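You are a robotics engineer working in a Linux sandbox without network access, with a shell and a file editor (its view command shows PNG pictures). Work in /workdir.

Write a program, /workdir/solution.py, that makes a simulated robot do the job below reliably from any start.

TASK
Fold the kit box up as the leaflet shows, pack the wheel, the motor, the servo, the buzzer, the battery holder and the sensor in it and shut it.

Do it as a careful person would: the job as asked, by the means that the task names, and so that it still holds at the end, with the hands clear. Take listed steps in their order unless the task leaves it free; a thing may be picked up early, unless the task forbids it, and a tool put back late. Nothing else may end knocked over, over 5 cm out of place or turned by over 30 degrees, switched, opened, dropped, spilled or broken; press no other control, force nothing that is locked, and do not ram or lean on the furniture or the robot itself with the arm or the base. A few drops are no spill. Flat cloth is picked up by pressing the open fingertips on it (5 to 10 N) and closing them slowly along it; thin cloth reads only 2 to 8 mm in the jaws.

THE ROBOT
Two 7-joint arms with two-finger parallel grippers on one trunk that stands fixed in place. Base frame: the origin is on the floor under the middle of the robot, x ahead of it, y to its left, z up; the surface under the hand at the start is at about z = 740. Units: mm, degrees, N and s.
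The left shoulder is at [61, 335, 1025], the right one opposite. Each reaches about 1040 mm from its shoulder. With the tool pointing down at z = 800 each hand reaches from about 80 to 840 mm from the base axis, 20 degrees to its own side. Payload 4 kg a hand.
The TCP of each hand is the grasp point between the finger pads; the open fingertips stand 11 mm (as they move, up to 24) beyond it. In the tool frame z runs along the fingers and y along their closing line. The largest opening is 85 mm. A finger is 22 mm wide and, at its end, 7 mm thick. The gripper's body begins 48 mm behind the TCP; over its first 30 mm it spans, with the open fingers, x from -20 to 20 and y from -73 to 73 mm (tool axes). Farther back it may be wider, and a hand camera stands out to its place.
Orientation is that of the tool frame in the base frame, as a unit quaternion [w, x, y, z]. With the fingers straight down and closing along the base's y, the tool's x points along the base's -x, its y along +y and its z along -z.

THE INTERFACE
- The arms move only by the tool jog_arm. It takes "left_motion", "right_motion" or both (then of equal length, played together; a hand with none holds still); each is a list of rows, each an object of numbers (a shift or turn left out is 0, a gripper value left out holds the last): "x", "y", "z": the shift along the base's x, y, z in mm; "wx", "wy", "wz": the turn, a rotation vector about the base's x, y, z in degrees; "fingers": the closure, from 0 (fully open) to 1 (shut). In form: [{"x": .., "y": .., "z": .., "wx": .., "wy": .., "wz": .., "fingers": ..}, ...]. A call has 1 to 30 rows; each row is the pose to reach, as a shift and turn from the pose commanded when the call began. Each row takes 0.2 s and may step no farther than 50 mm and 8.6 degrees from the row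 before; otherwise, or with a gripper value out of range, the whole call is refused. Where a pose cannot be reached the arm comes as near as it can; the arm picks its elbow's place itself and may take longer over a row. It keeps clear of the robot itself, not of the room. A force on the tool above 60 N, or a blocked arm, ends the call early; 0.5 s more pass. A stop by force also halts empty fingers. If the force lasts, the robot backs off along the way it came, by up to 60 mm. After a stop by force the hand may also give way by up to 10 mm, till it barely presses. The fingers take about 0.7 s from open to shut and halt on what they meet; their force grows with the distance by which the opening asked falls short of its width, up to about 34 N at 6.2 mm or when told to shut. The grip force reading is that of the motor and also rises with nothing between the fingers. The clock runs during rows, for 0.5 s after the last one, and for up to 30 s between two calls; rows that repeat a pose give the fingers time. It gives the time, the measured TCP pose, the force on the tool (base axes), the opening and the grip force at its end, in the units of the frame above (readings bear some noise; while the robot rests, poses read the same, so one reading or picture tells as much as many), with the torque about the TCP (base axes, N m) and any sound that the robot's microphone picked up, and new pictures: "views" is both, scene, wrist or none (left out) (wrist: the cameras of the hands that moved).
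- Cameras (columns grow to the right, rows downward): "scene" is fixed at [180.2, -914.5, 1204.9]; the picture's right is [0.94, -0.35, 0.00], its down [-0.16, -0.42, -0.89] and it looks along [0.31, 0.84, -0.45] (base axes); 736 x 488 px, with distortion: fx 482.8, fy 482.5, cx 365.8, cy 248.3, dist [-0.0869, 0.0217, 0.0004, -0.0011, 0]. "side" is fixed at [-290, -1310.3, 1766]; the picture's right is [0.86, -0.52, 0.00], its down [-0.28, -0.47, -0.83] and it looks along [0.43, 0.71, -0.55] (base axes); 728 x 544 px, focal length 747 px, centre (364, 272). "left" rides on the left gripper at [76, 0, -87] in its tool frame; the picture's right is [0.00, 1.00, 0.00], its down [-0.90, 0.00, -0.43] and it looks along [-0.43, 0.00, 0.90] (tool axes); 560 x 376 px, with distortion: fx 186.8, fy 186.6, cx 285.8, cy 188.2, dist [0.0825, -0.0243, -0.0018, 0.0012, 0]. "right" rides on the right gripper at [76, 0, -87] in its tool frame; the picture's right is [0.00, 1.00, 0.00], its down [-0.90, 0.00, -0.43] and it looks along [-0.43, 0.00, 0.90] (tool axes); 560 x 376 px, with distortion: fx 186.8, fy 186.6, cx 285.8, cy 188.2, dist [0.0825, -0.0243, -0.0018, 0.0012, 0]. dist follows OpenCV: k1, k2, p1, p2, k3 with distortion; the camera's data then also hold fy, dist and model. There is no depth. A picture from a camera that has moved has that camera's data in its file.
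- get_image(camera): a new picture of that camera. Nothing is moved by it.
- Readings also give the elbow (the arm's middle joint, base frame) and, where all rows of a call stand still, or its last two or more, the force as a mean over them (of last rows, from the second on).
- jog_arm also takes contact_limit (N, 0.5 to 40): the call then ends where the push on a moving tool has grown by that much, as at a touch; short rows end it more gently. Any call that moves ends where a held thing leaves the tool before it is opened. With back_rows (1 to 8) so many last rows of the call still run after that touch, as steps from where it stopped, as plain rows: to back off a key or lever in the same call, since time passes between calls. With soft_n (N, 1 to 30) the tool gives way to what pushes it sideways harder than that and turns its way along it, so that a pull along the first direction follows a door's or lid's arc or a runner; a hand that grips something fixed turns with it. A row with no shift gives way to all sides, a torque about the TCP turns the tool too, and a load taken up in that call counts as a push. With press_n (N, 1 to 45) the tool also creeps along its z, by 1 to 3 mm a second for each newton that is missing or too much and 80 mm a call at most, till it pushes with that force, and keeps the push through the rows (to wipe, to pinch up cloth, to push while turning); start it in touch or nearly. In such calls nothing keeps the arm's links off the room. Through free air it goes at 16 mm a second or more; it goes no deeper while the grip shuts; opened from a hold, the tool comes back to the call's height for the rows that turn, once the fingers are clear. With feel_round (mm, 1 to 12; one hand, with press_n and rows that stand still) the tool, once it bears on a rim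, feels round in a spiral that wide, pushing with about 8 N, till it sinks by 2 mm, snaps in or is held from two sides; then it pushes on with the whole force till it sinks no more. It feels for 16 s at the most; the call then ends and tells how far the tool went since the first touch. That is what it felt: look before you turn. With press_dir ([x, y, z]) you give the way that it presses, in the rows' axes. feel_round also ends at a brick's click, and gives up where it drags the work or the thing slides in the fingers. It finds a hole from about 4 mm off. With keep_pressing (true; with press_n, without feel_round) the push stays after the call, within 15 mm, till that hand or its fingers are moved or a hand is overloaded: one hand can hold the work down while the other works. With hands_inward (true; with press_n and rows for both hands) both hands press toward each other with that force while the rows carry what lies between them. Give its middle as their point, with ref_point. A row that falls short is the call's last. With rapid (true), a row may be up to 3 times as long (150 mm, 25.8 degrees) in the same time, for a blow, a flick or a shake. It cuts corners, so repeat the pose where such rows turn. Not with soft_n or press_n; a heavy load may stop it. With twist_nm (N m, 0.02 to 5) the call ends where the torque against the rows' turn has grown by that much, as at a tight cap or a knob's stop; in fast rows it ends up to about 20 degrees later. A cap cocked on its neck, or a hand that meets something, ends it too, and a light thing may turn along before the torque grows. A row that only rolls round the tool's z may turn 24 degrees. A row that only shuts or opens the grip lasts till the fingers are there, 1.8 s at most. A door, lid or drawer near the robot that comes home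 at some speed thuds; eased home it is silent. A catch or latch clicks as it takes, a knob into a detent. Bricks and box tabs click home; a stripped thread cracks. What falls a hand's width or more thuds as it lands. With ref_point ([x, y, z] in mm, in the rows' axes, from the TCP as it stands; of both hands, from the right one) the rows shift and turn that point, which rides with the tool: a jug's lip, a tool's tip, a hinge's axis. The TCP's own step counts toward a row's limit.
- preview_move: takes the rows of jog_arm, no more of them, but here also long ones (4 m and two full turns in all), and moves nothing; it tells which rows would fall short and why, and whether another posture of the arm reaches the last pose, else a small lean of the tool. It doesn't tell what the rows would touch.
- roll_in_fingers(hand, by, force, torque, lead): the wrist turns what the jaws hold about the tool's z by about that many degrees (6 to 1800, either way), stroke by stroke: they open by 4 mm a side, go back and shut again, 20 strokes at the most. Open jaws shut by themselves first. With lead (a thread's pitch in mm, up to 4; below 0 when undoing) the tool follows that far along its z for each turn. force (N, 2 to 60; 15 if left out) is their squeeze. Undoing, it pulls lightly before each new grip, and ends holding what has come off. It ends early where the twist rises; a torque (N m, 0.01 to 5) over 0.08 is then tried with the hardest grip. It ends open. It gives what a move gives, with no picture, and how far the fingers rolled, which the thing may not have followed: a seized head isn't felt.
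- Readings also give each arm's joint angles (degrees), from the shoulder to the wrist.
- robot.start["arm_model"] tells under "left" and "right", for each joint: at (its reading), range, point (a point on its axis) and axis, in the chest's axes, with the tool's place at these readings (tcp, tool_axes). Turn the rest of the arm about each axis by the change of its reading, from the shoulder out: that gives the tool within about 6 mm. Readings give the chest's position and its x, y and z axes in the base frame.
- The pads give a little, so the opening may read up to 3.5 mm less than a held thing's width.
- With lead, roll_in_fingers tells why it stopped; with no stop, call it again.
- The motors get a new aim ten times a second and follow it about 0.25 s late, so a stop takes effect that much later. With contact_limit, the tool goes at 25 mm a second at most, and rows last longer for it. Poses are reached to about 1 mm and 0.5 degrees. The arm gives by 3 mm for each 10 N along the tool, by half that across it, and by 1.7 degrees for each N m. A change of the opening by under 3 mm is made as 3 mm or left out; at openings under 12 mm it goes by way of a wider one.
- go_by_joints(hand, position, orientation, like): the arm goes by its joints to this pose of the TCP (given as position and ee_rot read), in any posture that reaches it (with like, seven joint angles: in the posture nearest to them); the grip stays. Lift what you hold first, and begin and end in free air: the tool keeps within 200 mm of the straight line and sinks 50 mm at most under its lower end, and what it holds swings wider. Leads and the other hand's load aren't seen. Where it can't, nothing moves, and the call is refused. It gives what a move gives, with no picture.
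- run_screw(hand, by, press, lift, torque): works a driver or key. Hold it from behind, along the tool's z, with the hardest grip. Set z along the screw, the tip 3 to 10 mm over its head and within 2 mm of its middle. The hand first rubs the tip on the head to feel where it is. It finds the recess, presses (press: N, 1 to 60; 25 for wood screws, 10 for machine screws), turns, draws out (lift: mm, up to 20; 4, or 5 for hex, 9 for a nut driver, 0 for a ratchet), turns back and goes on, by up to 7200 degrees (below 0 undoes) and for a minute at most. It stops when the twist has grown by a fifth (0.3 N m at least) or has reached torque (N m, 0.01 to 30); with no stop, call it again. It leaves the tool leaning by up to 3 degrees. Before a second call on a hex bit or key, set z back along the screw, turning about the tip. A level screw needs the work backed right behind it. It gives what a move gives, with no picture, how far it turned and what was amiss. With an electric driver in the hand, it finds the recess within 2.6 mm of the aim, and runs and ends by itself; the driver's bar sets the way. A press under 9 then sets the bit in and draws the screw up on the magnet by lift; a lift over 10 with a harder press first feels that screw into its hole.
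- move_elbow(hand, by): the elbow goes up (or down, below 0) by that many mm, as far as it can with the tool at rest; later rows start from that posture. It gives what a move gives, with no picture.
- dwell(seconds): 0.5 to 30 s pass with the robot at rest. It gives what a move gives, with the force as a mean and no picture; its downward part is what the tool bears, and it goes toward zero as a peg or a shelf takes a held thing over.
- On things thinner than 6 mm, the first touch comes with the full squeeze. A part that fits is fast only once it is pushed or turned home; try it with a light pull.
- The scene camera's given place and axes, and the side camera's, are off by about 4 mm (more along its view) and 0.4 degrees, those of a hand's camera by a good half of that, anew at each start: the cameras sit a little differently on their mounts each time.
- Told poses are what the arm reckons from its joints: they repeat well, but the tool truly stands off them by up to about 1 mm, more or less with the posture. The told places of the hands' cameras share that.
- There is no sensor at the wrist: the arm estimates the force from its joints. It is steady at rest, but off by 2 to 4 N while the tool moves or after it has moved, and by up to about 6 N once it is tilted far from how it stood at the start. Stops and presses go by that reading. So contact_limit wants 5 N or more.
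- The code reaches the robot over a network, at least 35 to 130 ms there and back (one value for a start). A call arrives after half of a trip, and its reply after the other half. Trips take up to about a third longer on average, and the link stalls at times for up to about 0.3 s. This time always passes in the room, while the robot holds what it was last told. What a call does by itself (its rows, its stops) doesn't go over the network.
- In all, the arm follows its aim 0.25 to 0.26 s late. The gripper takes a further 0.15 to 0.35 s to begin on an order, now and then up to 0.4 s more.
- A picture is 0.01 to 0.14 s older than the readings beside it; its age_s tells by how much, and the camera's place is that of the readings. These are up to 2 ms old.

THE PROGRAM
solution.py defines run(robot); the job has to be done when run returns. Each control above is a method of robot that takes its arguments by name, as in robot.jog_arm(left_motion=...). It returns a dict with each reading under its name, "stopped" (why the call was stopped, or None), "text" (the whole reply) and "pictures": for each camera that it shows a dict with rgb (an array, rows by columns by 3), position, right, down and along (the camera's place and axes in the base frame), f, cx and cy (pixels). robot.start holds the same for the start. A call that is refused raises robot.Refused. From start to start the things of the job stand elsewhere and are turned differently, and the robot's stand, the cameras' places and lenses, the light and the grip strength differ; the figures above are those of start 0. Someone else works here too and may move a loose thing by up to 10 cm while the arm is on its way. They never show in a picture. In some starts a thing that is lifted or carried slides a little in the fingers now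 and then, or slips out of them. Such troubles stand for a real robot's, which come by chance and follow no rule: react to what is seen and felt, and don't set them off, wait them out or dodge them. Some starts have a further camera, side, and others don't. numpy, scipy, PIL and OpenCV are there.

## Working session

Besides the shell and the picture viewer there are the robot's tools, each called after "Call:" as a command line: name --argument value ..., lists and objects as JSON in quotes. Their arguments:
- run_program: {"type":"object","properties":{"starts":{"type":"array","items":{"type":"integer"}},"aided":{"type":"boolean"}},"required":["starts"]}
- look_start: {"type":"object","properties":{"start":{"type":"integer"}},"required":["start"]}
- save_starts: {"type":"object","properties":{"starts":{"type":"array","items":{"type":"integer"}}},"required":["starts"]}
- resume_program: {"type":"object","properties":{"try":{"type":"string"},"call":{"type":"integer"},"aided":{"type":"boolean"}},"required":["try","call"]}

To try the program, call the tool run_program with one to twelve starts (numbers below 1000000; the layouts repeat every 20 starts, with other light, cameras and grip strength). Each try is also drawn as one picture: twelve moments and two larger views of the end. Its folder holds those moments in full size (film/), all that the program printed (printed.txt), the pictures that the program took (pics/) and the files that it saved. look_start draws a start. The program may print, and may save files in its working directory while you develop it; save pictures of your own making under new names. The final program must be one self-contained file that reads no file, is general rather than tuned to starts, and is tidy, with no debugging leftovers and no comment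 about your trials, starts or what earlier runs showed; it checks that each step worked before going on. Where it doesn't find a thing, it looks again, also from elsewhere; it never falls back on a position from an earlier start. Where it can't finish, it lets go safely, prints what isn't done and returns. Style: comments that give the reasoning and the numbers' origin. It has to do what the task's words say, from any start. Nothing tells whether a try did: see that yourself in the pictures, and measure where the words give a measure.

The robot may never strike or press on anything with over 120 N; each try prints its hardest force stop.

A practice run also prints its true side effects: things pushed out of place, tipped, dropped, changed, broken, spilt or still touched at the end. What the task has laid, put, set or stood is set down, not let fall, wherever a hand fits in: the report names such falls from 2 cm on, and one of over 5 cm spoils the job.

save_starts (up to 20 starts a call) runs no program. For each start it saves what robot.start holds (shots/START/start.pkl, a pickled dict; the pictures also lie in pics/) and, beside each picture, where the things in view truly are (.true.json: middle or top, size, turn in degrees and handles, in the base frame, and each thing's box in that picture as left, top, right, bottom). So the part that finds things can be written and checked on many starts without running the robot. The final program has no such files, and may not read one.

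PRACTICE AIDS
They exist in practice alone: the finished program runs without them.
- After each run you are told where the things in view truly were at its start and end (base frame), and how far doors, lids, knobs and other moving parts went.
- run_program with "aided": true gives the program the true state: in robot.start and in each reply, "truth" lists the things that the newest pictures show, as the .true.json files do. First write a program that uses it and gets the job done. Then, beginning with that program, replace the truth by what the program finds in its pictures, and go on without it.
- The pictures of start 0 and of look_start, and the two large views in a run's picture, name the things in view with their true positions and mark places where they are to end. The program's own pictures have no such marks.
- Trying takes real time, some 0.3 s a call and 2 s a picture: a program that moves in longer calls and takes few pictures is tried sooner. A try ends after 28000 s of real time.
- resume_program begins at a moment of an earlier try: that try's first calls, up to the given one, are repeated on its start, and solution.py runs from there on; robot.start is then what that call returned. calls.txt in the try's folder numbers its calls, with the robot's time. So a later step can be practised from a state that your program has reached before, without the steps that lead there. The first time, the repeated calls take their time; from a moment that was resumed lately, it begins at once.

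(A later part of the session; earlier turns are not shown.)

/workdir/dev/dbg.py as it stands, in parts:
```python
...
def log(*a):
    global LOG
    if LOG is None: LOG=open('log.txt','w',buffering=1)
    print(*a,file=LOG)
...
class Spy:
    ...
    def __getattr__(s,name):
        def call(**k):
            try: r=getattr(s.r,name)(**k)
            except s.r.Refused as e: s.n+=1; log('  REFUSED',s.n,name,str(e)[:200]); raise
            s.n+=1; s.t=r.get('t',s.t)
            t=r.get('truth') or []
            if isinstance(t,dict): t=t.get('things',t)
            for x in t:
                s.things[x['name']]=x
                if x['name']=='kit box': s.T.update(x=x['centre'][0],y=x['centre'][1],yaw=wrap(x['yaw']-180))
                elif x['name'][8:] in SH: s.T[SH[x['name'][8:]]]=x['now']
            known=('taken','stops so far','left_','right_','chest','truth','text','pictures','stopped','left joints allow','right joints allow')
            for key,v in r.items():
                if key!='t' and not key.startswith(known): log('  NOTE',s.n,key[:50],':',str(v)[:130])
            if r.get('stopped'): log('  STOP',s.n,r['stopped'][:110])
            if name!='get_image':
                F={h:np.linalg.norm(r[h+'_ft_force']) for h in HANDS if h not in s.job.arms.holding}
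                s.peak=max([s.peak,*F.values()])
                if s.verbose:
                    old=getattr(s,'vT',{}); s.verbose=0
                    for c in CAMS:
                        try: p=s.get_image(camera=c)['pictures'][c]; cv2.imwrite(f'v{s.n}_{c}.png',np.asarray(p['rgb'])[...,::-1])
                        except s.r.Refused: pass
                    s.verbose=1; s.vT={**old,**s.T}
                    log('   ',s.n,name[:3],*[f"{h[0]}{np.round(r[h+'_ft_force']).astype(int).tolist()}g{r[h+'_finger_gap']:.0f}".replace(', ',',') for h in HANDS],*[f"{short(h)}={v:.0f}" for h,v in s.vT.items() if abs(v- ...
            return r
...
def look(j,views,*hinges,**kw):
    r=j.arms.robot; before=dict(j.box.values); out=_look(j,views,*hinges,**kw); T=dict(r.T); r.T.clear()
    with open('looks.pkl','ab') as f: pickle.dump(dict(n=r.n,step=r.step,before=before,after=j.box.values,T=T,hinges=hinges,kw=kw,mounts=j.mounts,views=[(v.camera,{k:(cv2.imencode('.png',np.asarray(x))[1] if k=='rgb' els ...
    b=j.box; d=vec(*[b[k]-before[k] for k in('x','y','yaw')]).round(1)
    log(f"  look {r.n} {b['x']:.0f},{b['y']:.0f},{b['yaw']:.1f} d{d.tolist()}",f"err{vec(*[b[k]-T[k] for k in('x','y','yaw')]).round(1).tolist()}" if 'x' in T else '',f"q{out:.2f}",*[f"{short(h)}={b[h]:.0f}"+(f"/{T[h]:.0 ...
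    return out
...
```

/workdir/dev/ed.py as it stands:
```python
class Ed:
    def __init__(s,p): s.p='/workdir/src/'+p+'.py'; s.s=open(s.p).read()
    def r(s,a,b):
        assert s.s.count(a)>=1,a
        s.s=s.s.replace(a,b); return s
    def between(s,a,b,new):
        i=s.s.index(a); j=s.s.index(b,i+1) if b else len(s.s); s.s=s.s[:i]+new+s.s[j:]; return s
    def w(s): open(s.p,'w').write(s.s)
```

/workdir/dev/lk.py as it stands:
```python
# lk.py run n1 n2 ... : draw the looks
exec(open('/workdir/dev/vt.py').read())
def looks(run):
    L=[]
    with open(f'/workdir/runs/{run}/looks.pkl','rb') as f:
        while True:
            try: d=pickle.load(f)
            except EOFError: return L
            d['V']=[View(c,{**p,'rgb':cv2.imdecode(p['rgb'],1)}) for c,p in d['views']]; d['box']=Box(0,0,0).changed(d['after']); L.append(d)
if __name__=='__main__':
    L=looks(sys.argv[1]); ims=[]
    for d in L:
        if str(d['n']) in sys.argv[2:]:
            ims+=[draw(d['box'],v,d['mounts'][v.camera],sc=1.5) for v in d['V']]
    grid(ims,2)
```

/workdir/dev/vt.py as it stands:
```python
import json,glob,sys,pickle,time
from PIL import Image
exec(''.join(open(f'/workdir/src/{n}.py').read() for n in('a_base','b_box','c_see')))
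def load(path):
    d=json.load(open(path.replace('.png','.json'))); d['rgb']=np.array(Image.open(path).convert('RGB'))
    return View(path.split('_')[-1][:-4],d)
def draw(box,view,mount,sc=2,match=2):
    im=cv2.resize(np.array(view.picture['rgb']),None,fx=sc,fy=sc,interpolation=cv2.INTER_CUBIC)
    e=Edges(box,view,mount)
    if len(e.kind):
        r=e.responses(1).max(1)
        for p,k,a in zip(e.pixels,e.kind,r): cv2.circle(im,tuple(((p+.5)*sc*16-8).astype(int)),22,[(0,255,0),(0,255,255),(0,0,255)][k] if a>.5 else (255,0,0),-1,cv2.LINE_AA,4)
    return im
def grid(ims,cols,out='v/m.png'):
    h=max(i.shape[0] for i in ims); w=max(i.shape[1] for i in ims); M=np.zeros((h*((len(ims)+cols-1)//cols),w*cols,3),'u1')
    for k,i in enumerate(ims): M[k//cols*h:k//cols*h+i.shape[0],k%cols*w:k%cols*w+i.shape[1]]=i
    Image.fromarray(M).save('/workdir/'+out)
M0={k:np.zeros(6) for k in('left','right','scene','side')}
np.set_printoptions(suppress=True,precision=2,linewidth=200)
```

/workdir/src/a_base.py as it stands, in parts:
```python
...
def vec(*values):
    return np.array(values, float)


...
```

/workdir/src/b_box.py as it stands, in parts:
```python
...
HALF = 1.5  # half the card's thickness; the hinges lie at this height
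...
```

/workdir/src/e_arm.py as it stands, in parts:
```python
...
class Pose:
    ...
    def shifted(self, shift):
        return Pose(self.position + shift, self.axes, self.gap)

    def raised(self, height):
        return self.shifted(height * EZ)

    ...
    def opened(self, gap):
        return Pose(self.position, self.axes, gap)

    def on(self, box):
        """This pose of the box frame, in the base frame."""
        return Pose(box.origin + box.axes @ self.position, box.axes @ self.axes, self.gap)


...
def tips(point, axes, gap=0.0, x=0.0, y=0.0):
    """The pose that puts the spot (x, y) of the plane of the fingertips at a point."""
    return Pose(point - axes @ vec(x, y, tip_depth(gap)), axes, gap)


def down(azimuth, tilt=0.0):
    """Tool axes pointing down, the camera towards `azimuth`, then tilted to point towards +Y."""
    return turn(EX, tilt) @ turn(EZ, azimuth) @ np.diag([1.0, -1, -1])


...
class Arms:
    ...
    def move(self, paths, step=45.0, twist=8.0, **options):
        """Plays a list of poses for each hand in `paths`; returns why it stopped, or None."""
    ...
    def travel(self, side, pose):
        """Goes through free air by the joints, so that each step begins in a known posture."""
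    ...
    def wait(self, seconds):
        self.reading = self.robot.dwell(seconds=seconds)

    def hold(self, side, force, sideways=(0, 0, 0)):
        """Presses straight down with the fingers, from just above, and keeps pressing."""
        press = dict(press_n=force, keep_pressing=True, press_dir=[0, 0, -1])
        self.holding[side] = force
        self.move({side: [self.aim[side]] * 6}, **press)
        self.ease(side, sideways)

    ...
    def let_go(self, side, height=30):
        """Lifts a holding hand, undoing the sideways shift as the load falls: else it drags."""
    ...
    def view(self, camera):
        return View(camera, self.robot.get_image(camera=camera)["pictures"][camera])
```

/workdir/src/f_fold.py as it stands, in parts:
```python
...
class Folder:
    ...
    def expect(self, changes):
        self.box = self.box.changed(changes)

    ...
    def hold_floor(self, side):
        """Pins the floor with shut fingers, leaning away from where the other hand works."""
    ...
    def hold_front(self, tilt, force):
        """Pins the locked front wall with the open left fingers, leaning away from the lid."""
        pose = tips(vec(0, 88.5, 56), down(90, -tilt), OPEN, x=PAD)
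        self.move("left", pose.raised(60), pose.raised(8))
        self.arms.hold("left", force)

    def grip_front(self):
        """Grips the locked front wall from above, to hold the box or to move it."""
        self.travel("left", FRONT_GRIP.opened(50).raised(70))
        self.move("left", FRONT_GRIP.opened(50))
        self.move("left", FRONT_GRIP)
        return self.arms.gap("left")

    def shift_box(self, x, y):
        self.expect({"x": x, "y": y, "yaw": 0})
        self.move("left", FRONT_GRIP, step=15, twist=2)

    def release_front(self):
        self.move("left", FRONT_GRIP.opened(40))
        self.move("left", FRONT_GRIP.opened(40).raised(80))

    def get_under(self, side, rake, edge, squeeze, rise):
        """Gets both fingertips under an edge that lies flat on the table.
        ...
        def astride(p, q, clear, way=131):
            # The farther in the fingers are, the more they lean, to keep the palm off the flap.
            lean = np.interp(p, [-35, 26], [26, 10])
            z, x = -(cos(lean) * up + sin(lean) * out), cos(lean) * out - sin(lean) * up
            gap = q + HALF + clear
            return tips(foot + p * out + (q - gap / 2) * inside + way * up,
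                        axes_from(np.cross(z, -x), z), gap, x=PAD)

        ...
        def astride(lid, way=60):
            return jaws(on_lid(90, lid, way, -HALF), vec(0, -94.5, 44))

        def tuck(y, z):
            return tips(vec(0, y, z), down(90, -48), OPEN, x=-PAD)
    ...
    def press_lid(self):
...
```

Call:
resume_program --try "051_start18" --call 202 --aided true

```text
start 18: the program ran to its end; ended at 445 s after 3 calls; force stops 0; side effects: kit box front is still touched; kit box inner is still touched; picture: runs/052_start18/film.png
truly, at the start (base frame, mm): kit box middle [376.0, -79.0, 741.0], turned -179.0 degrees; wheel middle [543.0, 255.0, 758.0], turned -131.0 degrees; kit box inside top [376.0, -81.0, 743.0], turned -179.0 degrees; motor middle [473.0, 314.0, 760.0], turned -39.0 degrees; servo middle [421.0, 254.0, 759.0], turned -44.0 degrees; buzzer middle [488.0, 192.0, 758.0], turned -46.0 degrees; battery holder middle [401.0, 377.0, 758.0], turned -43.0 degrees; sensor middle [348.0, 317.0, 758.0], turned -38.0 degrees; kit box front wall middle [374.0, 39.0, 741.0], turned to -0.0 degrees (shut 90.0, open 0.0); kit box wall top middle [374.0, 69.0, 741.0], turned to -0.0 degrees (shut 90.0, open 0.0); kit box inner wall middle [373.0, 98.0, 741.0], turned to -0.0 degrees (shut 90.0, open 0.0); kit box left side middle [499.0, -77.0, 741.0], turned to 0.0 degrees (shut 90.0, open 0.0); kit box right side middle [253.0, -81.0, 741.0], turned to 0.0 degrees (shut 90.0, open 0.0); kit box left front ear middle [497.0, 40.0, 741.0], turned to -0.0 degrees (shut 90.0, open 0.0); kit box right front ear middle [251.0, 37.0, 741.0], turned to -0.0 degrees (shut 90.0, open 0.0); kit box back wall middle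 [378.0, -197.0, 741.0], turned to -0.0 degrees (shut 90.0, open 0.0)
truly, at the end (base frame, mm): kit box middle [441.0, -193.0, 742.0], turned -180.0 degrees; wheel middle [543.0, 255.0, 758.0], turned -131.0 degrees; kit box inside top [441.0, -195.0, 743.0], turned -180.0 degrees; motor middle [473.0, 314.0, 760.0], turned -39.0 degrees; servo middle [421.0, 254.0, 759.0], turned -44.0 degrees; battery holder middle [401.0, 377.0, 758.0], turned -43.0 degrees; sensor middle [348.0, 317.0, 758.0], turned -38.0 degrees; kit box wall top middle [441.0, -105.0, 794.0], turned to 94.1 degrees (shut 90.0, open 0.0); kit box front wall middle [441.0, -101.0, 768.0], turned to 89.7 degrees (shut 90.0, open 0.0); kit box inner wall middle [441.0, -108.0, 768.0], turned to 86.4 degrees (shut 90.0, open 0.0); kit box left side middle [537.0, -193.0, 768.0], turned to 90.1 degrees (shut 90.0, open 0.0); kit box right side middle [344.0, -193.0, 768.0], turned to 89.7 degrees (shut 90.0, open 0.0); kit box lid flap middle [441.0, -407.0, 953.0], turned to -8.6 degrees (shut 90.0, open 0.0); kit box left lid wing middle [540.0, -343.0, 867.0], turned to 70.3 degrees (shut 90.0, open 0.0); kit box left back ear middle [508.0, -283.0, 768.0], turned to 86.5 degrees (shut 90.0, open 0.0); kit box right back ear middle [374.0, -284.0, 768.0], turned to 86.1 degrees (shut 90.0, open 0.0)
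truly, parts that move: kit box front wall turns from 90 (shut) to 0 (open) degrees: -0 at the start, -0 to 90.5 on the way, 89.7 at the end; kit box wall top turns from 90 (shut) to 0 (open) degrees: -0 at the start, -0 to 94.3 on the way, 94.1 at the end; kit box inner wall turns from 90 (shut) to 0 (open) degrees: -0 at the start, -0 to 86.4 on the way, 86.4 at the end; kit box left side turns from 90 (shut) to 0 (open) degrees: 0 at the start, 0 to 90.1 on the way, 90.1 at the end; kit box right side turns from 90 (shut) to 0 (open) degrees: 0 at the start, 0 to 89.8 on the way, 89.7 at the end; kit box left front ear turns from 90 (shut) to 0 (open) degrees: -0 at the start, -0 to -0 on the way, -0 at the end; kit box right front ear turns from 90 (shut) to 0 (open) degrees: -0 at the start, -0 to -0 on the way, -0 at the end; kit box back wall turns from 90 (shut) to 0 (open) degrees: -0 at the start, -0 to 43.3 on the way, 41 at the end
```

```bash
cd /workdir; ./lg 220 | grep -v REFUSED; ls runs/052*
```

```text
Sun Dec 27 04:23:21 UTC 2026
=== runs/052_start18
# pinch1 call 202 t=0 real 0
FAIL el
    self.arms.travel(side, pose.on(self.box))
    ~~~~~~~~~~~~~~~~^^^^^^^^^^^^^^^^^^^^^^^^^
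  File "solution.py", line 582, in travel
    self.reading = self.robot.go_by_joints(
                   ~~~~~~~~~~~~~~~~~~~~~~~^
        hand=side, position=pose.position.tolist(), orientation=[w, x, y, z],
        ^^^^^^^^^^^^^^^^^^^^^^^^^^^^^^^^^^^^^^^^^^^^^^^^^^^^^^^^^^^^^^^^^^^^^
        like=joints.tolist())
        ^^^^^^^^^^^^^^^^^^^^^
  File "solution.py", line 1161, in call
    s.verbose=1; s.vT={**old,**s.T}
                      ^^^^^^^^^^^^^
TypeError: 'function' object is not a mapping

calls.txt
film
film.png
log.txt
pics
printed.txt
solution.py
states.pkl
v204_scene.png
v205_side.png
```

```bash
cd /workdir; sed -i "s/old=getattr(s,'vT',{})/old=s.__dict__.get('vT',{})/" dev/dbg.py; ./mkd wing-1 pinch1 051_start18 pinch1
```

```text
resume at call 202
```

Call:
resume_program --try "051_start18" --call 202 --aided true

```text
start 18: the program ran to its end; ended at 479 s after 40 calls; force stops 0; side effects: kit box front is still touched; kit box inner is still touched; picture: runs/053_start18/film.png
truly, at the start (base frame, mm): kit box middle [376.0, -79.0, 741.0], turned -179.0 degrees; wheel middle [543.0, 255.0, 758.0], turned -131.0 degrees; kit box inside top [376.0, -81.0, 743.0], turned -179.0 degrees; motor middle [473.0, 314.0, 760.0], turned -39.0 degrees; servo middle [421.0, 254.0, 759.0], turned -44.0 degrees; buzzer middle [488.0, 192.0, 758.0], turned -46.0 degrees; battery holder middle [401.0, 377.0, 758.0], turned -43.0 degrees; sensor middle [348.0, 317.0, 758.0], turned -38.0 degrees; kit box front wall middle [374.0, 39.0, 741.0], turned to -0.0 degrees (shut 90.0, open 0.0); kit box wall top middle [374.0, 69.0, 741.0], turned to -0.0 degrees (shut 90.0, open 0.0); kit box inner wall middle [373.0, 98.0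, 741.0], turned to -0.0 degrees (shut 90.0, open 0.0); kit box left side middle [499.0, -77.0, 741.0], turned to 0.0 degrees (shut 90.0, open 0.0); kit box right side middle [253.0, -81.0, 741.0], turned to 0.0 degrees (shut 90.0, open 0.0); kit box left front ear middle [497.0, 40.0, 741.0], turned to -0.0 degrees (shut 90.0, open 0.0); kit box right front ear middle [251.0, 37.0, 741.0], turned to -0.0 degrees (shut 90.0, open 0.0); kit box back wall middle [378.0, -197.0, 741.0], turned to -0.0 degrees (shut 90.0, open 0.0)
truly, at the end (base frame, mm): kit box middle [440.0, -193.0, 742.0], turned -180.0 degrees; kit box inside top [440.0, -195.0, 743.0], turned -180.0 degrees; kit box wall top middle [440.0, -105.0, 795.0], turned to 94.1 degrees (shut 90.0, open 0.0); kit box front wall middle [440.0, -101.0, 768.0], turned to 89.8 degrees (shut 90.0, open 0.0); kit box inner wall middle [440.0, -108.0, 768.0], turned to 86.4 degrees (shut 90.0, open 0.0); kit box left front ear middle [507.0, -105.0, 768.0], turned to 89.6 degrees (shut 90.0, open 0.0); kit box lid flap middle [440.0, -384.0, 964.0], turned to -8.6 degrees (shut 90.0, open 0.0); kit box left side middle [536.0, -193.0, 769.0], turned to 90.0 degrees (shut 90.0, open 0.0); kit box right side middle [343.0, -193.0, 768.0], turned to 89.7 degrees (shut 90.0, open 0.0); kit box left back ear middle [507.0, -283.0, 768.0], turned to 86.8 degrees (shut 90.0, open 0.0); kit box right back ear middle [373.0, -283.0, 768.0], turned to 86.4 degrees (shut 90.0, open 0.0); kit box lid middle [440.0, -349.0, 861.0], turned to 28.5 degrees (shut 90.0, open 0.0); kit box back wall middle [440.0, -304.0, 760.0], turned to 44.0 degrees (shut 90.0, open 0.0); kit box left lid wing middle [539.0, -331.0, 871.0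], turned to 70.3 degrees (shut 90.0, open 0.0); kit box right lid wing middle [327.0, -350.0, 864.0], turned to 0.2 degrees (shut 90.0, open 0.0); box leaflet middle [719.0, -123.0, 873.0], turned -76.0 degrees
truly, parts that move: kit box front wall turns from 90 (shut) to 0 (open) degrees: -0 at the start, -0 to 89.9 on the way, 89.8 at the end; kit box wall top turns from 90 (shut) to 0 (open) degrees: -0 at the start, -0 to 94.1 on the way, 94.1 at the end; kit box inner wall turns from 90 (shut) to 0 (open) degrees: -0 at the start, -0 to 86.4 on the way, 86.4 at the end; kit box left side turns from 90 (shut) to 0 (open) degrees: 0 at the start, 0 to 90.1 on the way, 90 at the end; kit box right side turns from 90 (shut) to 0 (open) degrees: 0 at the start, 0 to 89.7 on the way, 89.7 at the end; kit box left front ear turns from 90 (shut) to 0 (open) degrees: -0 at the start, -0 to 89.6 on the way, 89.6 at the end; kit box right front ear turns from 90 (shut) to 0 (open) degrees: -0 at the start, -0 to -0 on the way, -0 at the end; kit box back wall turns from 90 (shut) to 0 (open) degrees: -0 at the start, -0 to 44 on the way, 44 at the end
```

```bash
cd /workdir; ./lg 220 | grep -v REFUSED; cat > dev/vs.py <<'E'
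# vs.py run cam x0 y0 x1 y1 scale cols [nmin nmax]
import sys,glob,cv2,numpy as np
run=glob.glob(f'/workdir/runs/{sys.argv[1]}*')[0]; cam=sys.argv[2]; x0,y0,x1,y1=map(int,sys.argv[3:7]); sc=float(sys.argv[7]); cols=int(sys.argv[8])
lo,hi=(map(int,sys.argv[9:11]) if len(sys.argv)>9 else (0,9999))
fs=sorted(glob.glob(f'{run}/v*_{cam}.png'),key=lambda f:int(f.split('/v')[-1].split('_')[0])); ims=[]
for f in fs:
    n=int(f.split('/v')[-1].split('_')[0])
    if lo<=n<=hi:
        i=cv2.resize(cv2.imread(f)[y0:y1,x0:x1],None,fx=sc,fy=sc,interpolation=cv2.INTER_CUBIC); cv2.putText(i,str(n),(3,14),0,.5,(0,255,255),1); ims.append(i)
ims+=[ims[0]*0]*(-len(ims)%cols); cv2.imwrite('/workdir/v/m.png',np.vstack([np.hstack(ims[k:k+cols]) for k in range(0,len(ims),cols)]))
E
python3 dev/vs.py 053 scene 260 60 520 340 1.2 4
```

```text
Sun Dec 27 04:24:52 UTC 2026
=== runs/053_start18
# pinch1 call 202 t=0 real 0
    205 go_ l[-1,0,0]g10 r[1,4,-2]g25 x=441 y=-193 yaw=0 top=94 front=90 inner=86 ear++=90 side+=90 side-=90 flap=-9 wing+=70 ear+-=86 ear--=86
    208 jog l[-1,0,0]g10 r[1,4,-2]g42
    211 jog l[-1,0,1]g10 r[2,2,0]g42 lid=25
    214 jog l[-3,0,1]g10 r[3,1,-2]g39 wing+=80
    217 jog l[-3,0,2]g10 r[4,3,0]g32 x=438 wing+=92
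    220 jog l[-4,0,3]g10 r[4,0,1]g31 x=434 yaw=-4 wing+=96 lid=29
    223 jog l[-4,0,3]g11 r[4,1,1]g24 x=431 wing+=99 lid=30
    226 jog l[-4,0,3]g11 r[6,1,0]g16 wing+=108
    229 dwe l[-4,-1,3]g11 r[6,1,0]g16
    232 jog l[0,0,1]g10 r[3,3,-2]g45 x=440 yaw=0 wing+=70
    235 go_ l[0,0,1]g10 r[3,4,-1]g45 lid=29 back=44 wing-=0
    238 jog l[0,0,1]g10 r[2,3,-1]g85
    241 jog l[0,0,1]g10 r[2,2,-1]g85
  look 242 441,-199,-0.5 d[0.1, -4.9, -0.6] err[1.1, -5.9, -0.5] q0.61 back=49/44 lid=23/28 wing+=74/70 (top 94) (inner 86) (flap -9) (ear-- 86) (ear+- 87)
# finished 242 478.5 50
```

View /workdir/v/m.png

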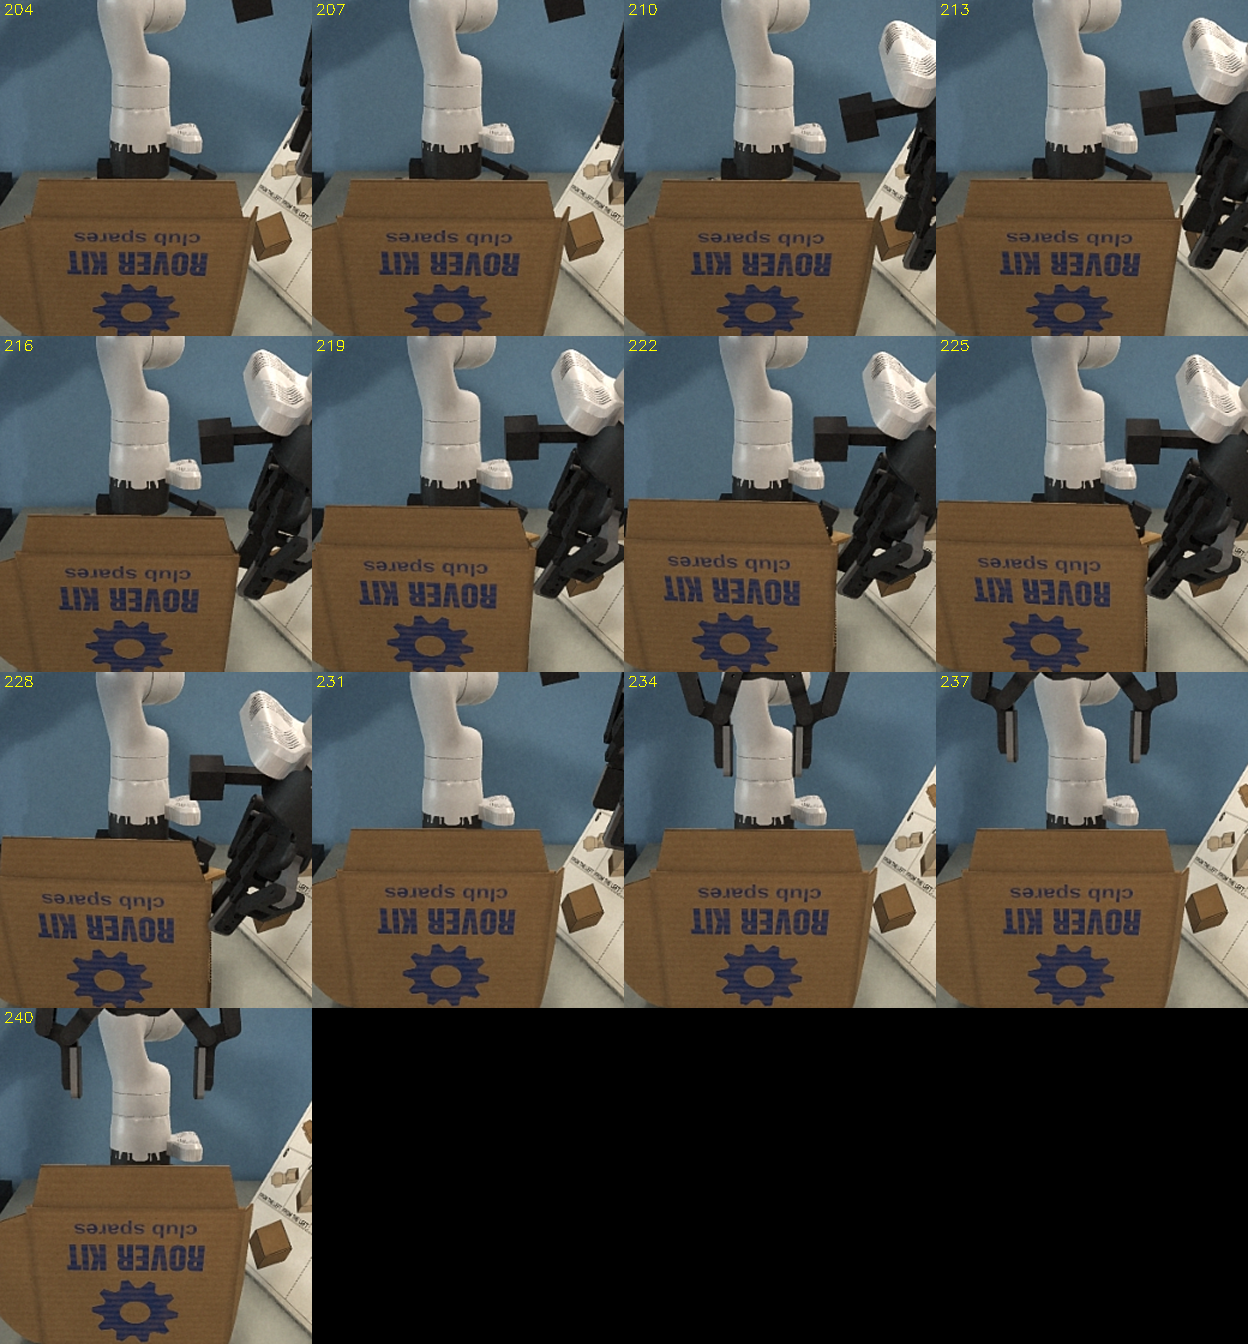

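```bash
cd /workdir; python3 - <<'E'
import sys; sys.path.insert(0,'dev')
from ed import Ed
Ed('f_fold').between('    def hold_floor(','    def hold_front(','''    def hold_floor(self, side, y, tilt):
        """Pins the floor with shut fingers, leaning away from where the other hand works."""
        pose = tips(vec(0, y, 2 * HALF), down(0, tilt))
        self.move(side, pose.raised(80), pose.raised(8))
        self.arms.hold(side, 35)

''').between('    def grip_front(','    def get_under(','''    def shift_box(self, x, y):
        """Takes the box by its locked front wall and slides it there, square to the robot."""
        grip = tips(vec(0, 88.3, 25), down(0))
        self.travel("left", grip.opened(50).raised(70))
        self.move("left", grip.opened(50))
        self.move("left", grip)
        self.expect({"x": x, "y": y, "yaw": 0})
        self.move("left", grip, step=15, twist=2)
        self.move("left", grip.opened(40))
        self.move("left", grip.opened(40).raised(70))

''').r('FRONT_GRIP = tips(vec(0, 88.3, 25), down(0))\n\n\n','\n').r('SET_TIME = 4.0\n\n\n\n','SET_TIME = 4.0\n\n\n').w()
Ed('g_run').r('j.hold_floor("left")','j.hold_floor("left", 55, -35)').r('j.hold_floor("right")','j.hold_floor("right", -50, 35)').r('log("  gap", j.grip_front()), j.shift_box(min(j.first_x + 65, 455), -195), ','j.shift_box(min(j.first_x + 65, 455), -195), j.hold_floor("left", 20, -10), ').r('j.shift_box(j.box["x"], -120), j.release_front(), ','a.let_go("left", 70), j.shift_box(j.box["x"], -120), ').w()
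E
./mkd "" shut,press 050_start18 shift
```

```text
resume at call 180
```

Call:
resume_program --try "050_start18" --call 180 --aided true

```text
start 18: the program ran to its end; ended at 628 s after 172 calls; force stops 0; side effects: kit box lid is still touched; picture: runs/054_start18/film.png
truly, at the start (base frame, mm): kit box middle [376.0, -79.0, 741.0], turned -179.0 degrees; wheel middle [543.0, 255.0, 758.0], turned -131.0 degrees; kit box inside top [376.0, -81.0, 743.0], turned -179.0 degrees; motor middle [473.0, 314.0, 760.0], turned -39.0 degrees; servo middle [421.0, 254.0, 759.0], turned -44.0 degrees; buzzer middle [488.0, 192.0, 758.0], turned -46.0 degrees; battery holder middle [401.0, 377.0, 758.0], turned -43.0 degrees; sensor middle [348.0, 317.0, 758.0], turned -38.0 degrees; kit box front wall middle [374.0, 39.0, 741.0], turned to -0.0 degrees (shut 90.0, open 0.0); kit box wall top middle [374.0, 69.0, 741.0], turned to -0.0 degrees (shut 90.0, open 0.0); kit box inner wall middle [373.0, 98.0, 741.0], turned to -0.0 degrees (shut 90.0, open 0.0); kit box left side middle [499.0, -77.0, 741.0], turned to 0.0 degrees (shut 90.0, open 0.0); kit box right side middle [253.0, -81.0, 741.0], turned to 0.0 degrees (shut 90.0, open 0.0); kit box left front ear middle [497.0, 40.0, 741.0], turned to -0.0 degrees (shut 90.0, open 0.0); kit box right front ear middle [251.0, 37.0, 741.0], turned to -0.0 degrees (shut 90.0, open 0.0); kit box back wall middle [378.0, -197.0, 741.0], turned to -0.0 degrees (shut 90.0, open 0.0)
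truly, at the end (base frame, mm): kit box middle [443.0, -103.0, 741.0], turned -180.0 degrees; kit box inside top [443.0, -105.0, 743.0], turned -180.0 degrees; servo middle [421.0, 254.0, 759.0], turned -44.0 degrees; sensor middle [348.0, 317.0, 758.0], turned -38.0 degrees; kit box lid middle [443.0, -177.0, 866.0], turned to 53.6 degrees (shut 90.0, open 0.0); kit box lid flap middle [443.0, -114.0, 946.0], turned to 52.8 degrees (shut 90.0, open 0.0); kit box right lid wing middle [350.0, -157.0, 859.0], turned to 87.8 degrees (shut 90.0, open 0.0); kit box left lid wing middle [535.0, -156.0, 859.0], turned to 91.0 degrees (shut 90.0, open 0.0); kit box back wall middle [443.0, -206.0, 766.0], turned to 64.4 degrees (shut 90.0, open 0.0); kit box wall top middle [442.0, -15.0, 794.0], turned to 92.6 degrees (shut 90.0, open 0.0); kit box right back ear middle [376.0, -193.0, 768.0], turned to 87.9 degrees (shut 90.0, open 0.0); kit box left back ear middle [510.0, -192.0, 768.0], turned to 88.1 degrees (shut 90.0, open 0.0); kit box inner wall middle [442.0, -18.0, 768.0], turned to 86.7 degrees (shut 90.0, open 0.0); kit box front wall middle [442.0, -11.0, 768.0], turned to 89.5 degrees (shut 90.0, open 0.0); kit box right side middle [346.0, -103.0, 768.0], turned to 89.5 degrees (shut 90.0, open 0.0); kit box left side middle [539.0, -103.0, 768.0], turned to 89.9 degrees (shut 90.0, open 0.0)
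truly, parts that move: kit box front wall turns from 90 (shut) to 0 (open) degrees: -0 at the start, -0 to 90.5 on the way, 89.5 at the end; kit box wall top turns from 90 (shut) to 0 (open) degrees: -0 at the start, -0 to 94.2 on the way, 92.6 at the end; kit box inner wall turns from 90 (shut) to 0 (open) degrees: -0 at the start, -0 to 87.9 on the way, 86.7 at the end; kit box left side turns from 90 (shut) to 0 (open) degrees: 0 at the start, 0 to 90.1 on the way, 89.9 at the end; kit box right side turns from 90 (shut) to 0 (open) degrees: 0 at the start, 0 to 89.8 on the way, 89.5 at the end; kit box left front ear turns from 90 (shut) to 0 (open) degrees: -0 at the start, -0 to 90.1 on the way, 89.6 at the end; kit box right front ear turns from 90 (shut) to 0 (open) degrees: -0 at the start, -0 to -0 on the way, -0 at the end; kit box back wall turns from 90 (shut) to 0 (open) degrees: -0 at the start, -0 to 90.5 on the way, 64.4 at the end
```

```bash
cd /workdir; ./lg 220 | grep -v REFUSED; python3 dev/vs.py 054 side 250 170 480 370 1.3 5
```

```text
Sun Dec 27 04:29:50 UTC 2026
=== runs/054_start18
# shift call 180 t=0 real 0
  look 183 397,-133,-3.0 d[-0.0, 0.9, 0.3] err[0.9, -0.2, -0.0] q0.96 back=43/43 lid=28/28 (top 94) (ear-- 86) (ear+- 87)
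  look 198 443,-198,0.0 d[1.3, -3.1, 0.0] err[0.7, -2.1, 0.0] q0.92 back=43/42 lid=27/28 (ear-- 86) (ear+- 87)
# wing1 call 198 t=417 real 15
  look 208 443,-197,0.2 d[0.2, 0.7, 0.2] err[0.8, -0.4, 0.2] q0.79 back=43/43 lid=26/26 wing+=72/70 (inner 86) (flap -9) (ear-- 86) (ear+- 87)
# pinch1 call 208 t=440 real 34
  STOP 215 stopped in row 1 (right hand): the held thing left the tool; the commanded pose is now the measured one
  look 223 443,-198,-0.1 d[0.0, -0.3, -0.3] err[0.8, 0.3, -0.1] q0.82 back=40/42 lid=31/28 wing+=90/92 (inner 86) (flap -7) (ear-- 86) (ear+- 87)
# wing-1 call 223 t=487 real 68
  look 233 441,-202,0.8 d[-2.2, -3.9, 0.9] err[-2.4, -3.6, 0.8] q0.61 back=43/42 lid=27/28 wing-=73/71 (inner 86) (flap -9) (ear-- 86) (ear+- 86)
# pinch-1 call 233 t=508 real 89
  STOP 239 stopped in row 2 (right hand): the held thing left the tool; the commanded pose is now the measured one
  STOP 242 stopped in row 1 (right hand): the held thing left the tool; the commanded pose is now the measured one
  look 249 443,-198,0.5 d[2.6, 3.6, -0.2] err[0.2, 0.1, -0.5] q0.68 back=44/43 lid=26/29 wing-=87/88 (inner 86) (flap -7) (ear-- 86) (ear+- 87)
# flap call 249 t=539 real 114
  look 262 444,-199,-0.1 d[0.3, -1.0, -0.6] err[1.6, -1.0, -0.1] q0.85 back=16/20 lid=30/26 flap=54/59 (inner 86) (ear-- 85) (ear+- 85)
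# free call 263 t=566 real 139
  look 274 441,-119,0.5 d[-2.6, 0.5, 0.5] err[-1.0, -1.5, -0.5] q0.93 side-=90/90 side+=89/90 back=18/18 lid=22/26 (flap 59) (ear+- 85)
# shut call 276 t=586 real 150
    279 jog l[0,0,3]g85 r[2,1,-1]g0 x=442 y=-118 yaw=1 top=92 inner=88 flap=59 front=90 ear++=90 side+=90 side-=90 ear+-=85 ear--=85 back=18 lid=26
    282 jog l[2,2,26]g86 r[3,2,-1]g0
    285 jog l[0,1,26]g86 r[3,1,-1]g0
    288 jog l[0,0,25]g86 r[3,1,-1]g0
    291 jog l[0,0,25]g86 r[3,1,-2]g0 wing-=88 wing+=92
    294 jog l[0,1,25]g86 r[4,-1,-1]g0 ear+-=88 ear--=87 back=58 lid=41
    297 jog l[0,1,25]g86 r[3,0,-1]g0 back=68
    300 jog l[0,0,25]g86 r[3,2,-3]g0 back=81 lid=44
    303 jog l[0,0,25]g86 r[4,-1,-2]g0 back=88
    306 jog l[0,1,25]g86 r[1,1,-1]g40 back=90 lid=47
    309 jog l[0,1,25]g86 r[3,2,-1]g80 lid=59
    312 jog l[0,0,25]g86 r[2,-2,1]g68 lid=64
    315 jog l[-1,1,2]g85 r[2,-2,2]g69 flap=58
    318 jog l[1,-1,2]g85 r[3,-1,1]g68
    321 jog l[1,-1,3]g85 r[0,3,1]g68 y=-115 lid=68
    324 jog l[0,2,2]g85 r[-1,2,4]g69 flap=101
    327 jog l[-1,3,0]g85 r[0,3,14]g70 flap=94 back=86 lid=74
  STOP 328 stopped in row 1 (right hand): the held thing left the tool; the commanded pose is now the measured one
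    330 jog l[-2,-2,1]g85 r[2,0,0]g66 flap=48 back=90
    333 jog l[-3,-1,1]g85 r[2,0,0]g65
    336 jog l[-3,-1,1]g85 r[2,3,3]g71 y=-108 lid=81
    339 jog l[-3,-1,1]g85 r[2,0,0]g70 y=-104 flap=53 ear+-=88 ear--=88 back=65 lid=54
# press call 339 t=620 real 207
    342 jog l[-2,-2,3]g85 r[2,1,0]g70
    345 jog l[-1,-1,3]g85 r[2,1,0]g70
    348 jog l[-2,0,1]g85 r[3,1,0]g70
    351 jog l[0,-1,2]g85 r[2,2,0]g70
  look 352 442,-121,0.0 d[0.6, -1.4, -0.5] err[-1.5, -17.9, 0.0] q0.60 back=90/64 lid=86/54 (inner 87) (flap 53) (ear-- 88) (ear+- 88)
# finished 352 627.7 218
```

View /workdir/v/m.png

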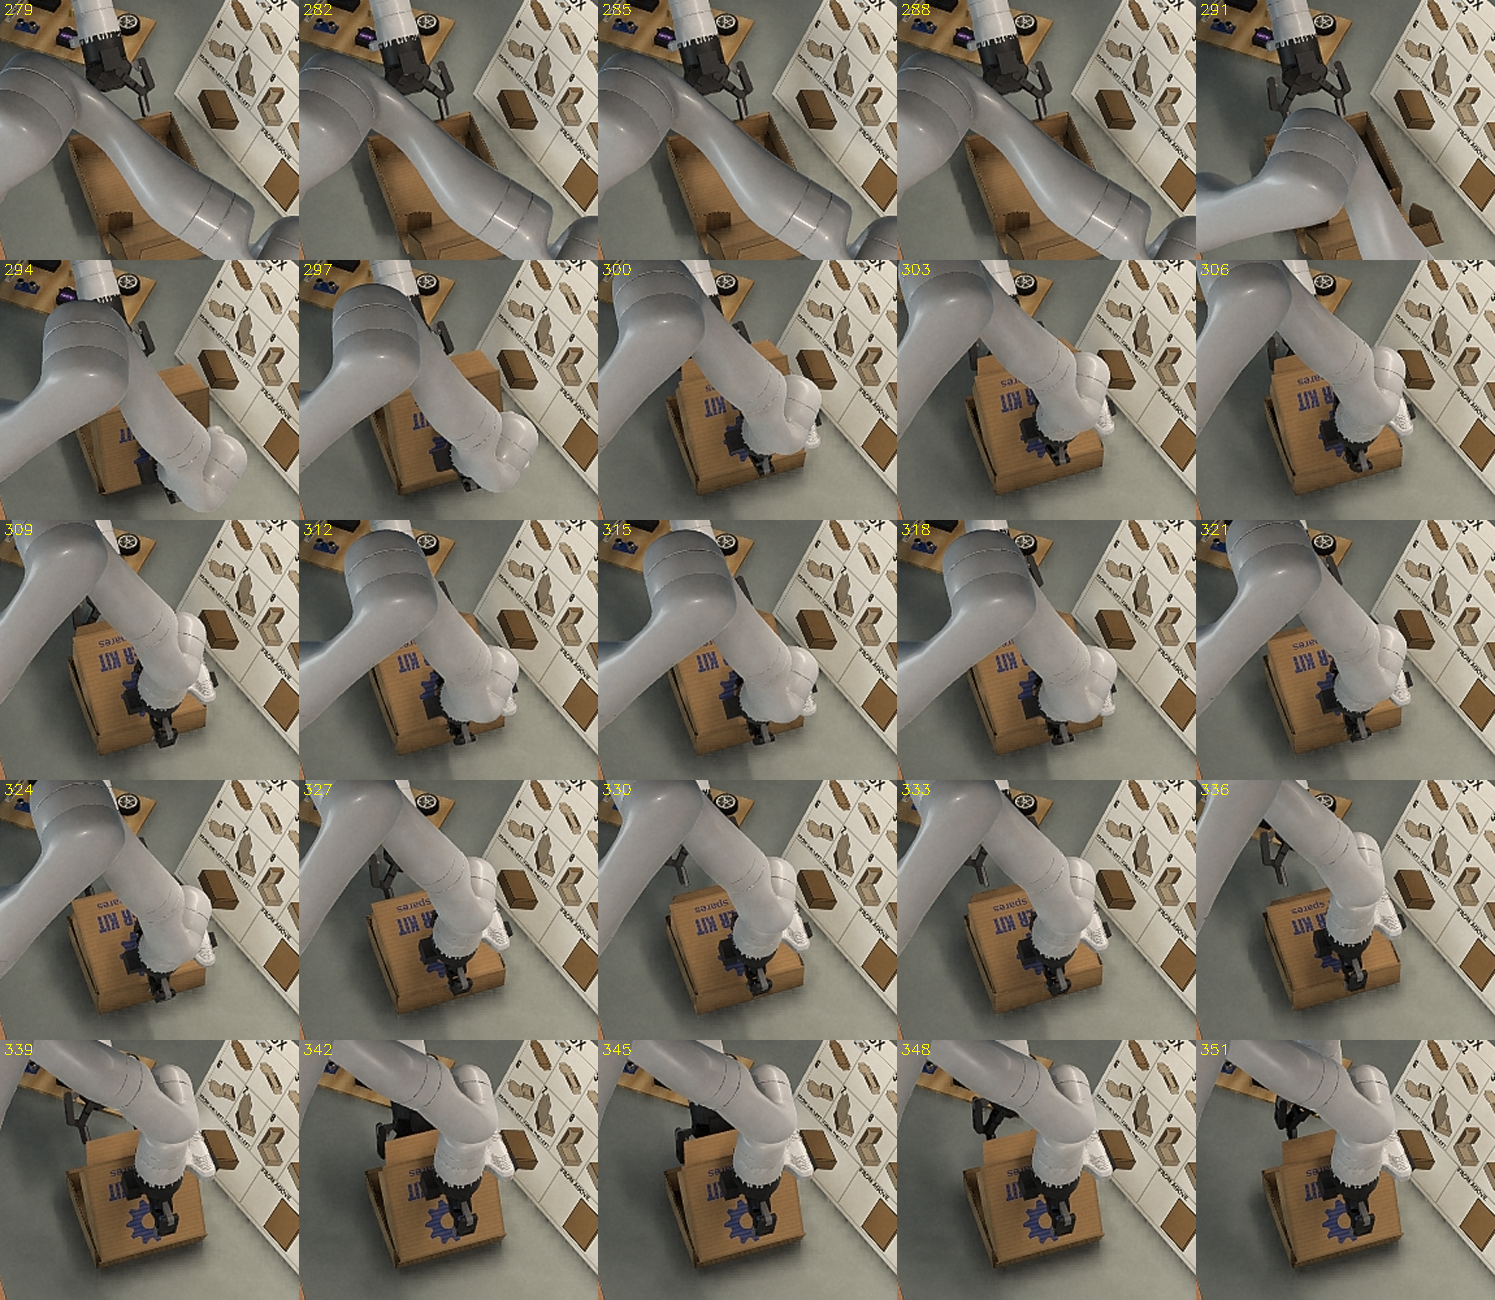

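```bash
cd /workdir; python3 - <<'E'
import sys; sys.path.insert(0,'dev')
from ed import Ed
Ed('f_fold').between('        self.move("left", tuck(125, 80)','    def press_lid','''        self.move("left", tuck(125, 80), tuck(125, 105))
        self.move("right", astride(72))
        self.move("left", tuck(100, 103), tuck(73, 92), step=6)
        for y, z, lid in ((79, 75, 81), (80, 74, 85)):
            self.arms.move({"left": [tuck(y, z).on(self.box)], "right": [astride(lid).on(self.box)]},
                           step=3)
        self.move("left", tuck(115, 95))
        self.move("right", astride(88, 66), step=3)
        self.expect({"back": 90, "lid": 88, "flap": 90})
        self.press_lid()
        self.move("right", astride(88, 66).shifted(vec(0, -4, 6)),
                  astride(88, 66).shifted(vec(0, -30, 80)))

''').w()
Ed('g_run').r('(j.press_lid(), j.look([top("left", 0, 60, 170, 90)], "back", "lid"))','(a.wait(10), j.look([top("left", 0, 110, 170, 90), a.view("right")], "back", "lid"))').w()
E
./mkd "" shut,press 054_start18 shut
```

```text
resume at call 276
```

Call:
resume_program --try "054_start18" --call 276 --aided true

```text
start 18: the program ran to its end; ended at 641 s after 83 calls; force stops 0; side effects: none; picture: runs/055_start18/film.png
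truly, at the start (base frame, mm): kit box middle [376.0, -79.0, 741.0], turned -179.0 degrees; wheel middle [543.0, 255.0, 758.0], turned -131.0 degrees; kit box inside top [376.0, -81.0, 743.0], turned -179.0 degrees; motor middle [473.0, 314.0, 760.0], turned -39.0 degrees; servo middle [421.0, 254.0, 759.0], turned -44.0 degrees; buzzer middle [488.0, 192.0, 758.0], turned -46.0 degrees; battery holder middle [401.0, 377.0, 758.0], turned -43.0 degrees; sensor middle [348.0, 317.0, 758.0], turned -38.0 degrees; kit box front wall middle [374.0, 39.0, 741.0], turned to -0.0 degrees (shut 90.0, open 0.0); kit box wall top middle [374.0, 69.0, 741.0], turned to -0.0 degrees (shut 90.0, open 0.0); kit box inner wall middle [373.0, 98.0, 741.0], turned to -0.0 degrees (shut 90.0, open 0.0); kit box left side middle [499.0, -77.0, 741.0], turned to 0.0 degrees (shut 90.0, open 0.0); kit box right side middle [253.0, -81.0, 741.0], turned to 0.0 degrees (shut 90.0, open 0.0); kit box left front ear middle [497.0, 40.0, 741.0], turned to -0.0 degrees (shut 90.0, open 0.0); kit box right front ear middle [251.0, 37.0, 741.0], turned to -0.0 degrees (shut 90.0, open 0.0); kit box back wall middle [378.0, -197.0, 741.0], turned to -0.0 degrees (shut 90.0, open 0.0)
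truly, at the end (base frame, mm): wheel middle [543.0, 255.0, 758.0], turned -131.0 degrees; motor middle [473.0, 314.0, 760.0], turned -39.0 degrees; servo middle [421.0, 254.0, 759.0], turned -44.0 degrees; buzzer middle [488.0, 192.0, 758.0], turned -46.0 degrees; battery holder middle [401.0, 377.0, 758.0], turned -43.0 degrees; sensor middle [348.0, 317.0, 758.0], turned -38.0 degrees; kit box back wall middle [444.0, -207.0, 768.0], turned to 87.6 degrees (shut 90.0, open 0.0); kit box wall top middle [442.0, -25.0, 794.0], turned to 92.2 degrees (shut 90.0, open 0.0); kit box lid middle [443.0, -121.0, 794.0], turned to 92.8 degrees (shut 90.0, open 0.0); kit box left back ear middle [511.0, -202.0, 768.0], turned to 89.5 degrees (shut 90.0, open 0.0); kit box lid flap middle [442.0, -34.0, 771.0], turned to 86.9 degrees (shut 90.0, open 0.0); kit box front wall middle [442.0, -22.0, 768.0], turned to 89.5 degrees (shut 90.0, open 0.0); kit box inner wall middle [442.0, -29.0, 768.0], turned to 87.0 degrees (shut 90.0, open 0.0); kit box left front ear middle [509.0, -25.0, 768.0], turned to 89.6 degrees (shut 90.0, open 0.0); kit box right lid wing middle [350.0, -119.0, 773.0], turned to 88.0 degrees (shut 90.0, open 0.0); kit box left lid wing middle [535.0, -117.0, 773.0], turned to 90.9 degrees (shut 90.0, open 0.0)
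truly, parts that move: kit box front wall turns from 90 (shut) to 0 (open) degrees: -0 at the start, -0 to 90.5 on the way, 89.5 at the end; kit box wall top turns from 90 (shut) to 0 (open) degrees: -0 at the start, -0 to 94.2 on the way, 92.2 at the end; kit box inner wall turns from 90 (shut) to 0 (open) degrees: -0 at the start, -0 to 87.6 on the way, 87 at the end; kit box left side turns from 90 (shut) to 0 (open) degrees: 0 at the start, 0 to 90.1 on the way, 89.9 at the end; kit box right side turns from 90 (shut) to 0 (open) degrees: 0 at the start, 0 to 89.8 on the way, 89.5 at the end; kit box left front ear turns from 90 (shut) to 0 (open) degrees: -0 at the start, -0 to 89.6 on the way, 89.6 at the end; kit box right front ear turns from 90 (shut) to 0 (open) degrees: -0 at the start, -0 to -0 on the way, -0 at the end; kit box back wall turns from 90 (shut) to 0 (open) degrees: -0 at the start, -0 to 90.5 on the way, 87.6 at the end
```

```bash
cd /workdir; ./lg 220 | grep -v REFUSED | tail -22; python3 dev/lk.py 055_start18 $(grep look runs/055*/log.txt | tail -1 | awk '{print $2}')
```

```text
    306 jog l[1,0,24]g86 r[2,0,-1]g40 back=90 lid=47
    309 jog l[1,0,24]g86 r[2,1,3]g80 lid=59
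    312 jog l[1,0,25]g86 r[2,1,-1]g68 lid=63
    315 jog l[0,-1,3]g85 r[2,1,0]g69
    318 jog l[0,-1,3]g85 r[2,1,-1]g68
    321 jog l[1,-1,3]g85 r[1,2,0]g68 y=-116 lid=68
    324 jog l[0,4,4]g85 r[1,1,1]g69 y=-119 flap=95 back=86 lid=74
    327 jog l[-2,1,3]g85 r[1,-1,3]g67 flap=92 lid=80
  STOP 328 stopped in row 1 (right hand): the held thing left the tool; the commanded pose is now the measured one
    330 jog l[-1,1,2]g85 r[3,1,-1]g66 y=-117 lid=85
    333 jog l[-1,1,2]g85 r[2,2,1]g66
    336 jog l[-1,-2,2]g85 r[3,3,2]g66
    339 jog l[-2,-3,2]g85 r[3,1,-2]g71 y=-114 flap=90 lid=89
    342 jog l[-2,-1,1]g85 r[2,1,-2]g71
    345 jog l[1,0,3]g85 r[3,1,-3]g71 flap=87 lid=93
    348 jog l[-1,-2,1]g85 r[2,1,-2]g71
    351 jog l[-1,-2,0]g85 r[2,0,-1]g71
# press call 351 t=628 real 68
    354 dwe l[-1,-2,0]g85 r[2,0,-1]g71
    357 jog l[3,0,1]g85 r[2,0,-1]g71
  look 359 443,-115,0.4 d[1.8, 5.0, -0.2] err[-0.3, -0.5, -0.6] q0.90 back=88/88 lid=91/93 (flap 87) (ear-- 90) (ear+- 90)
# finished 359 640.7 76
```

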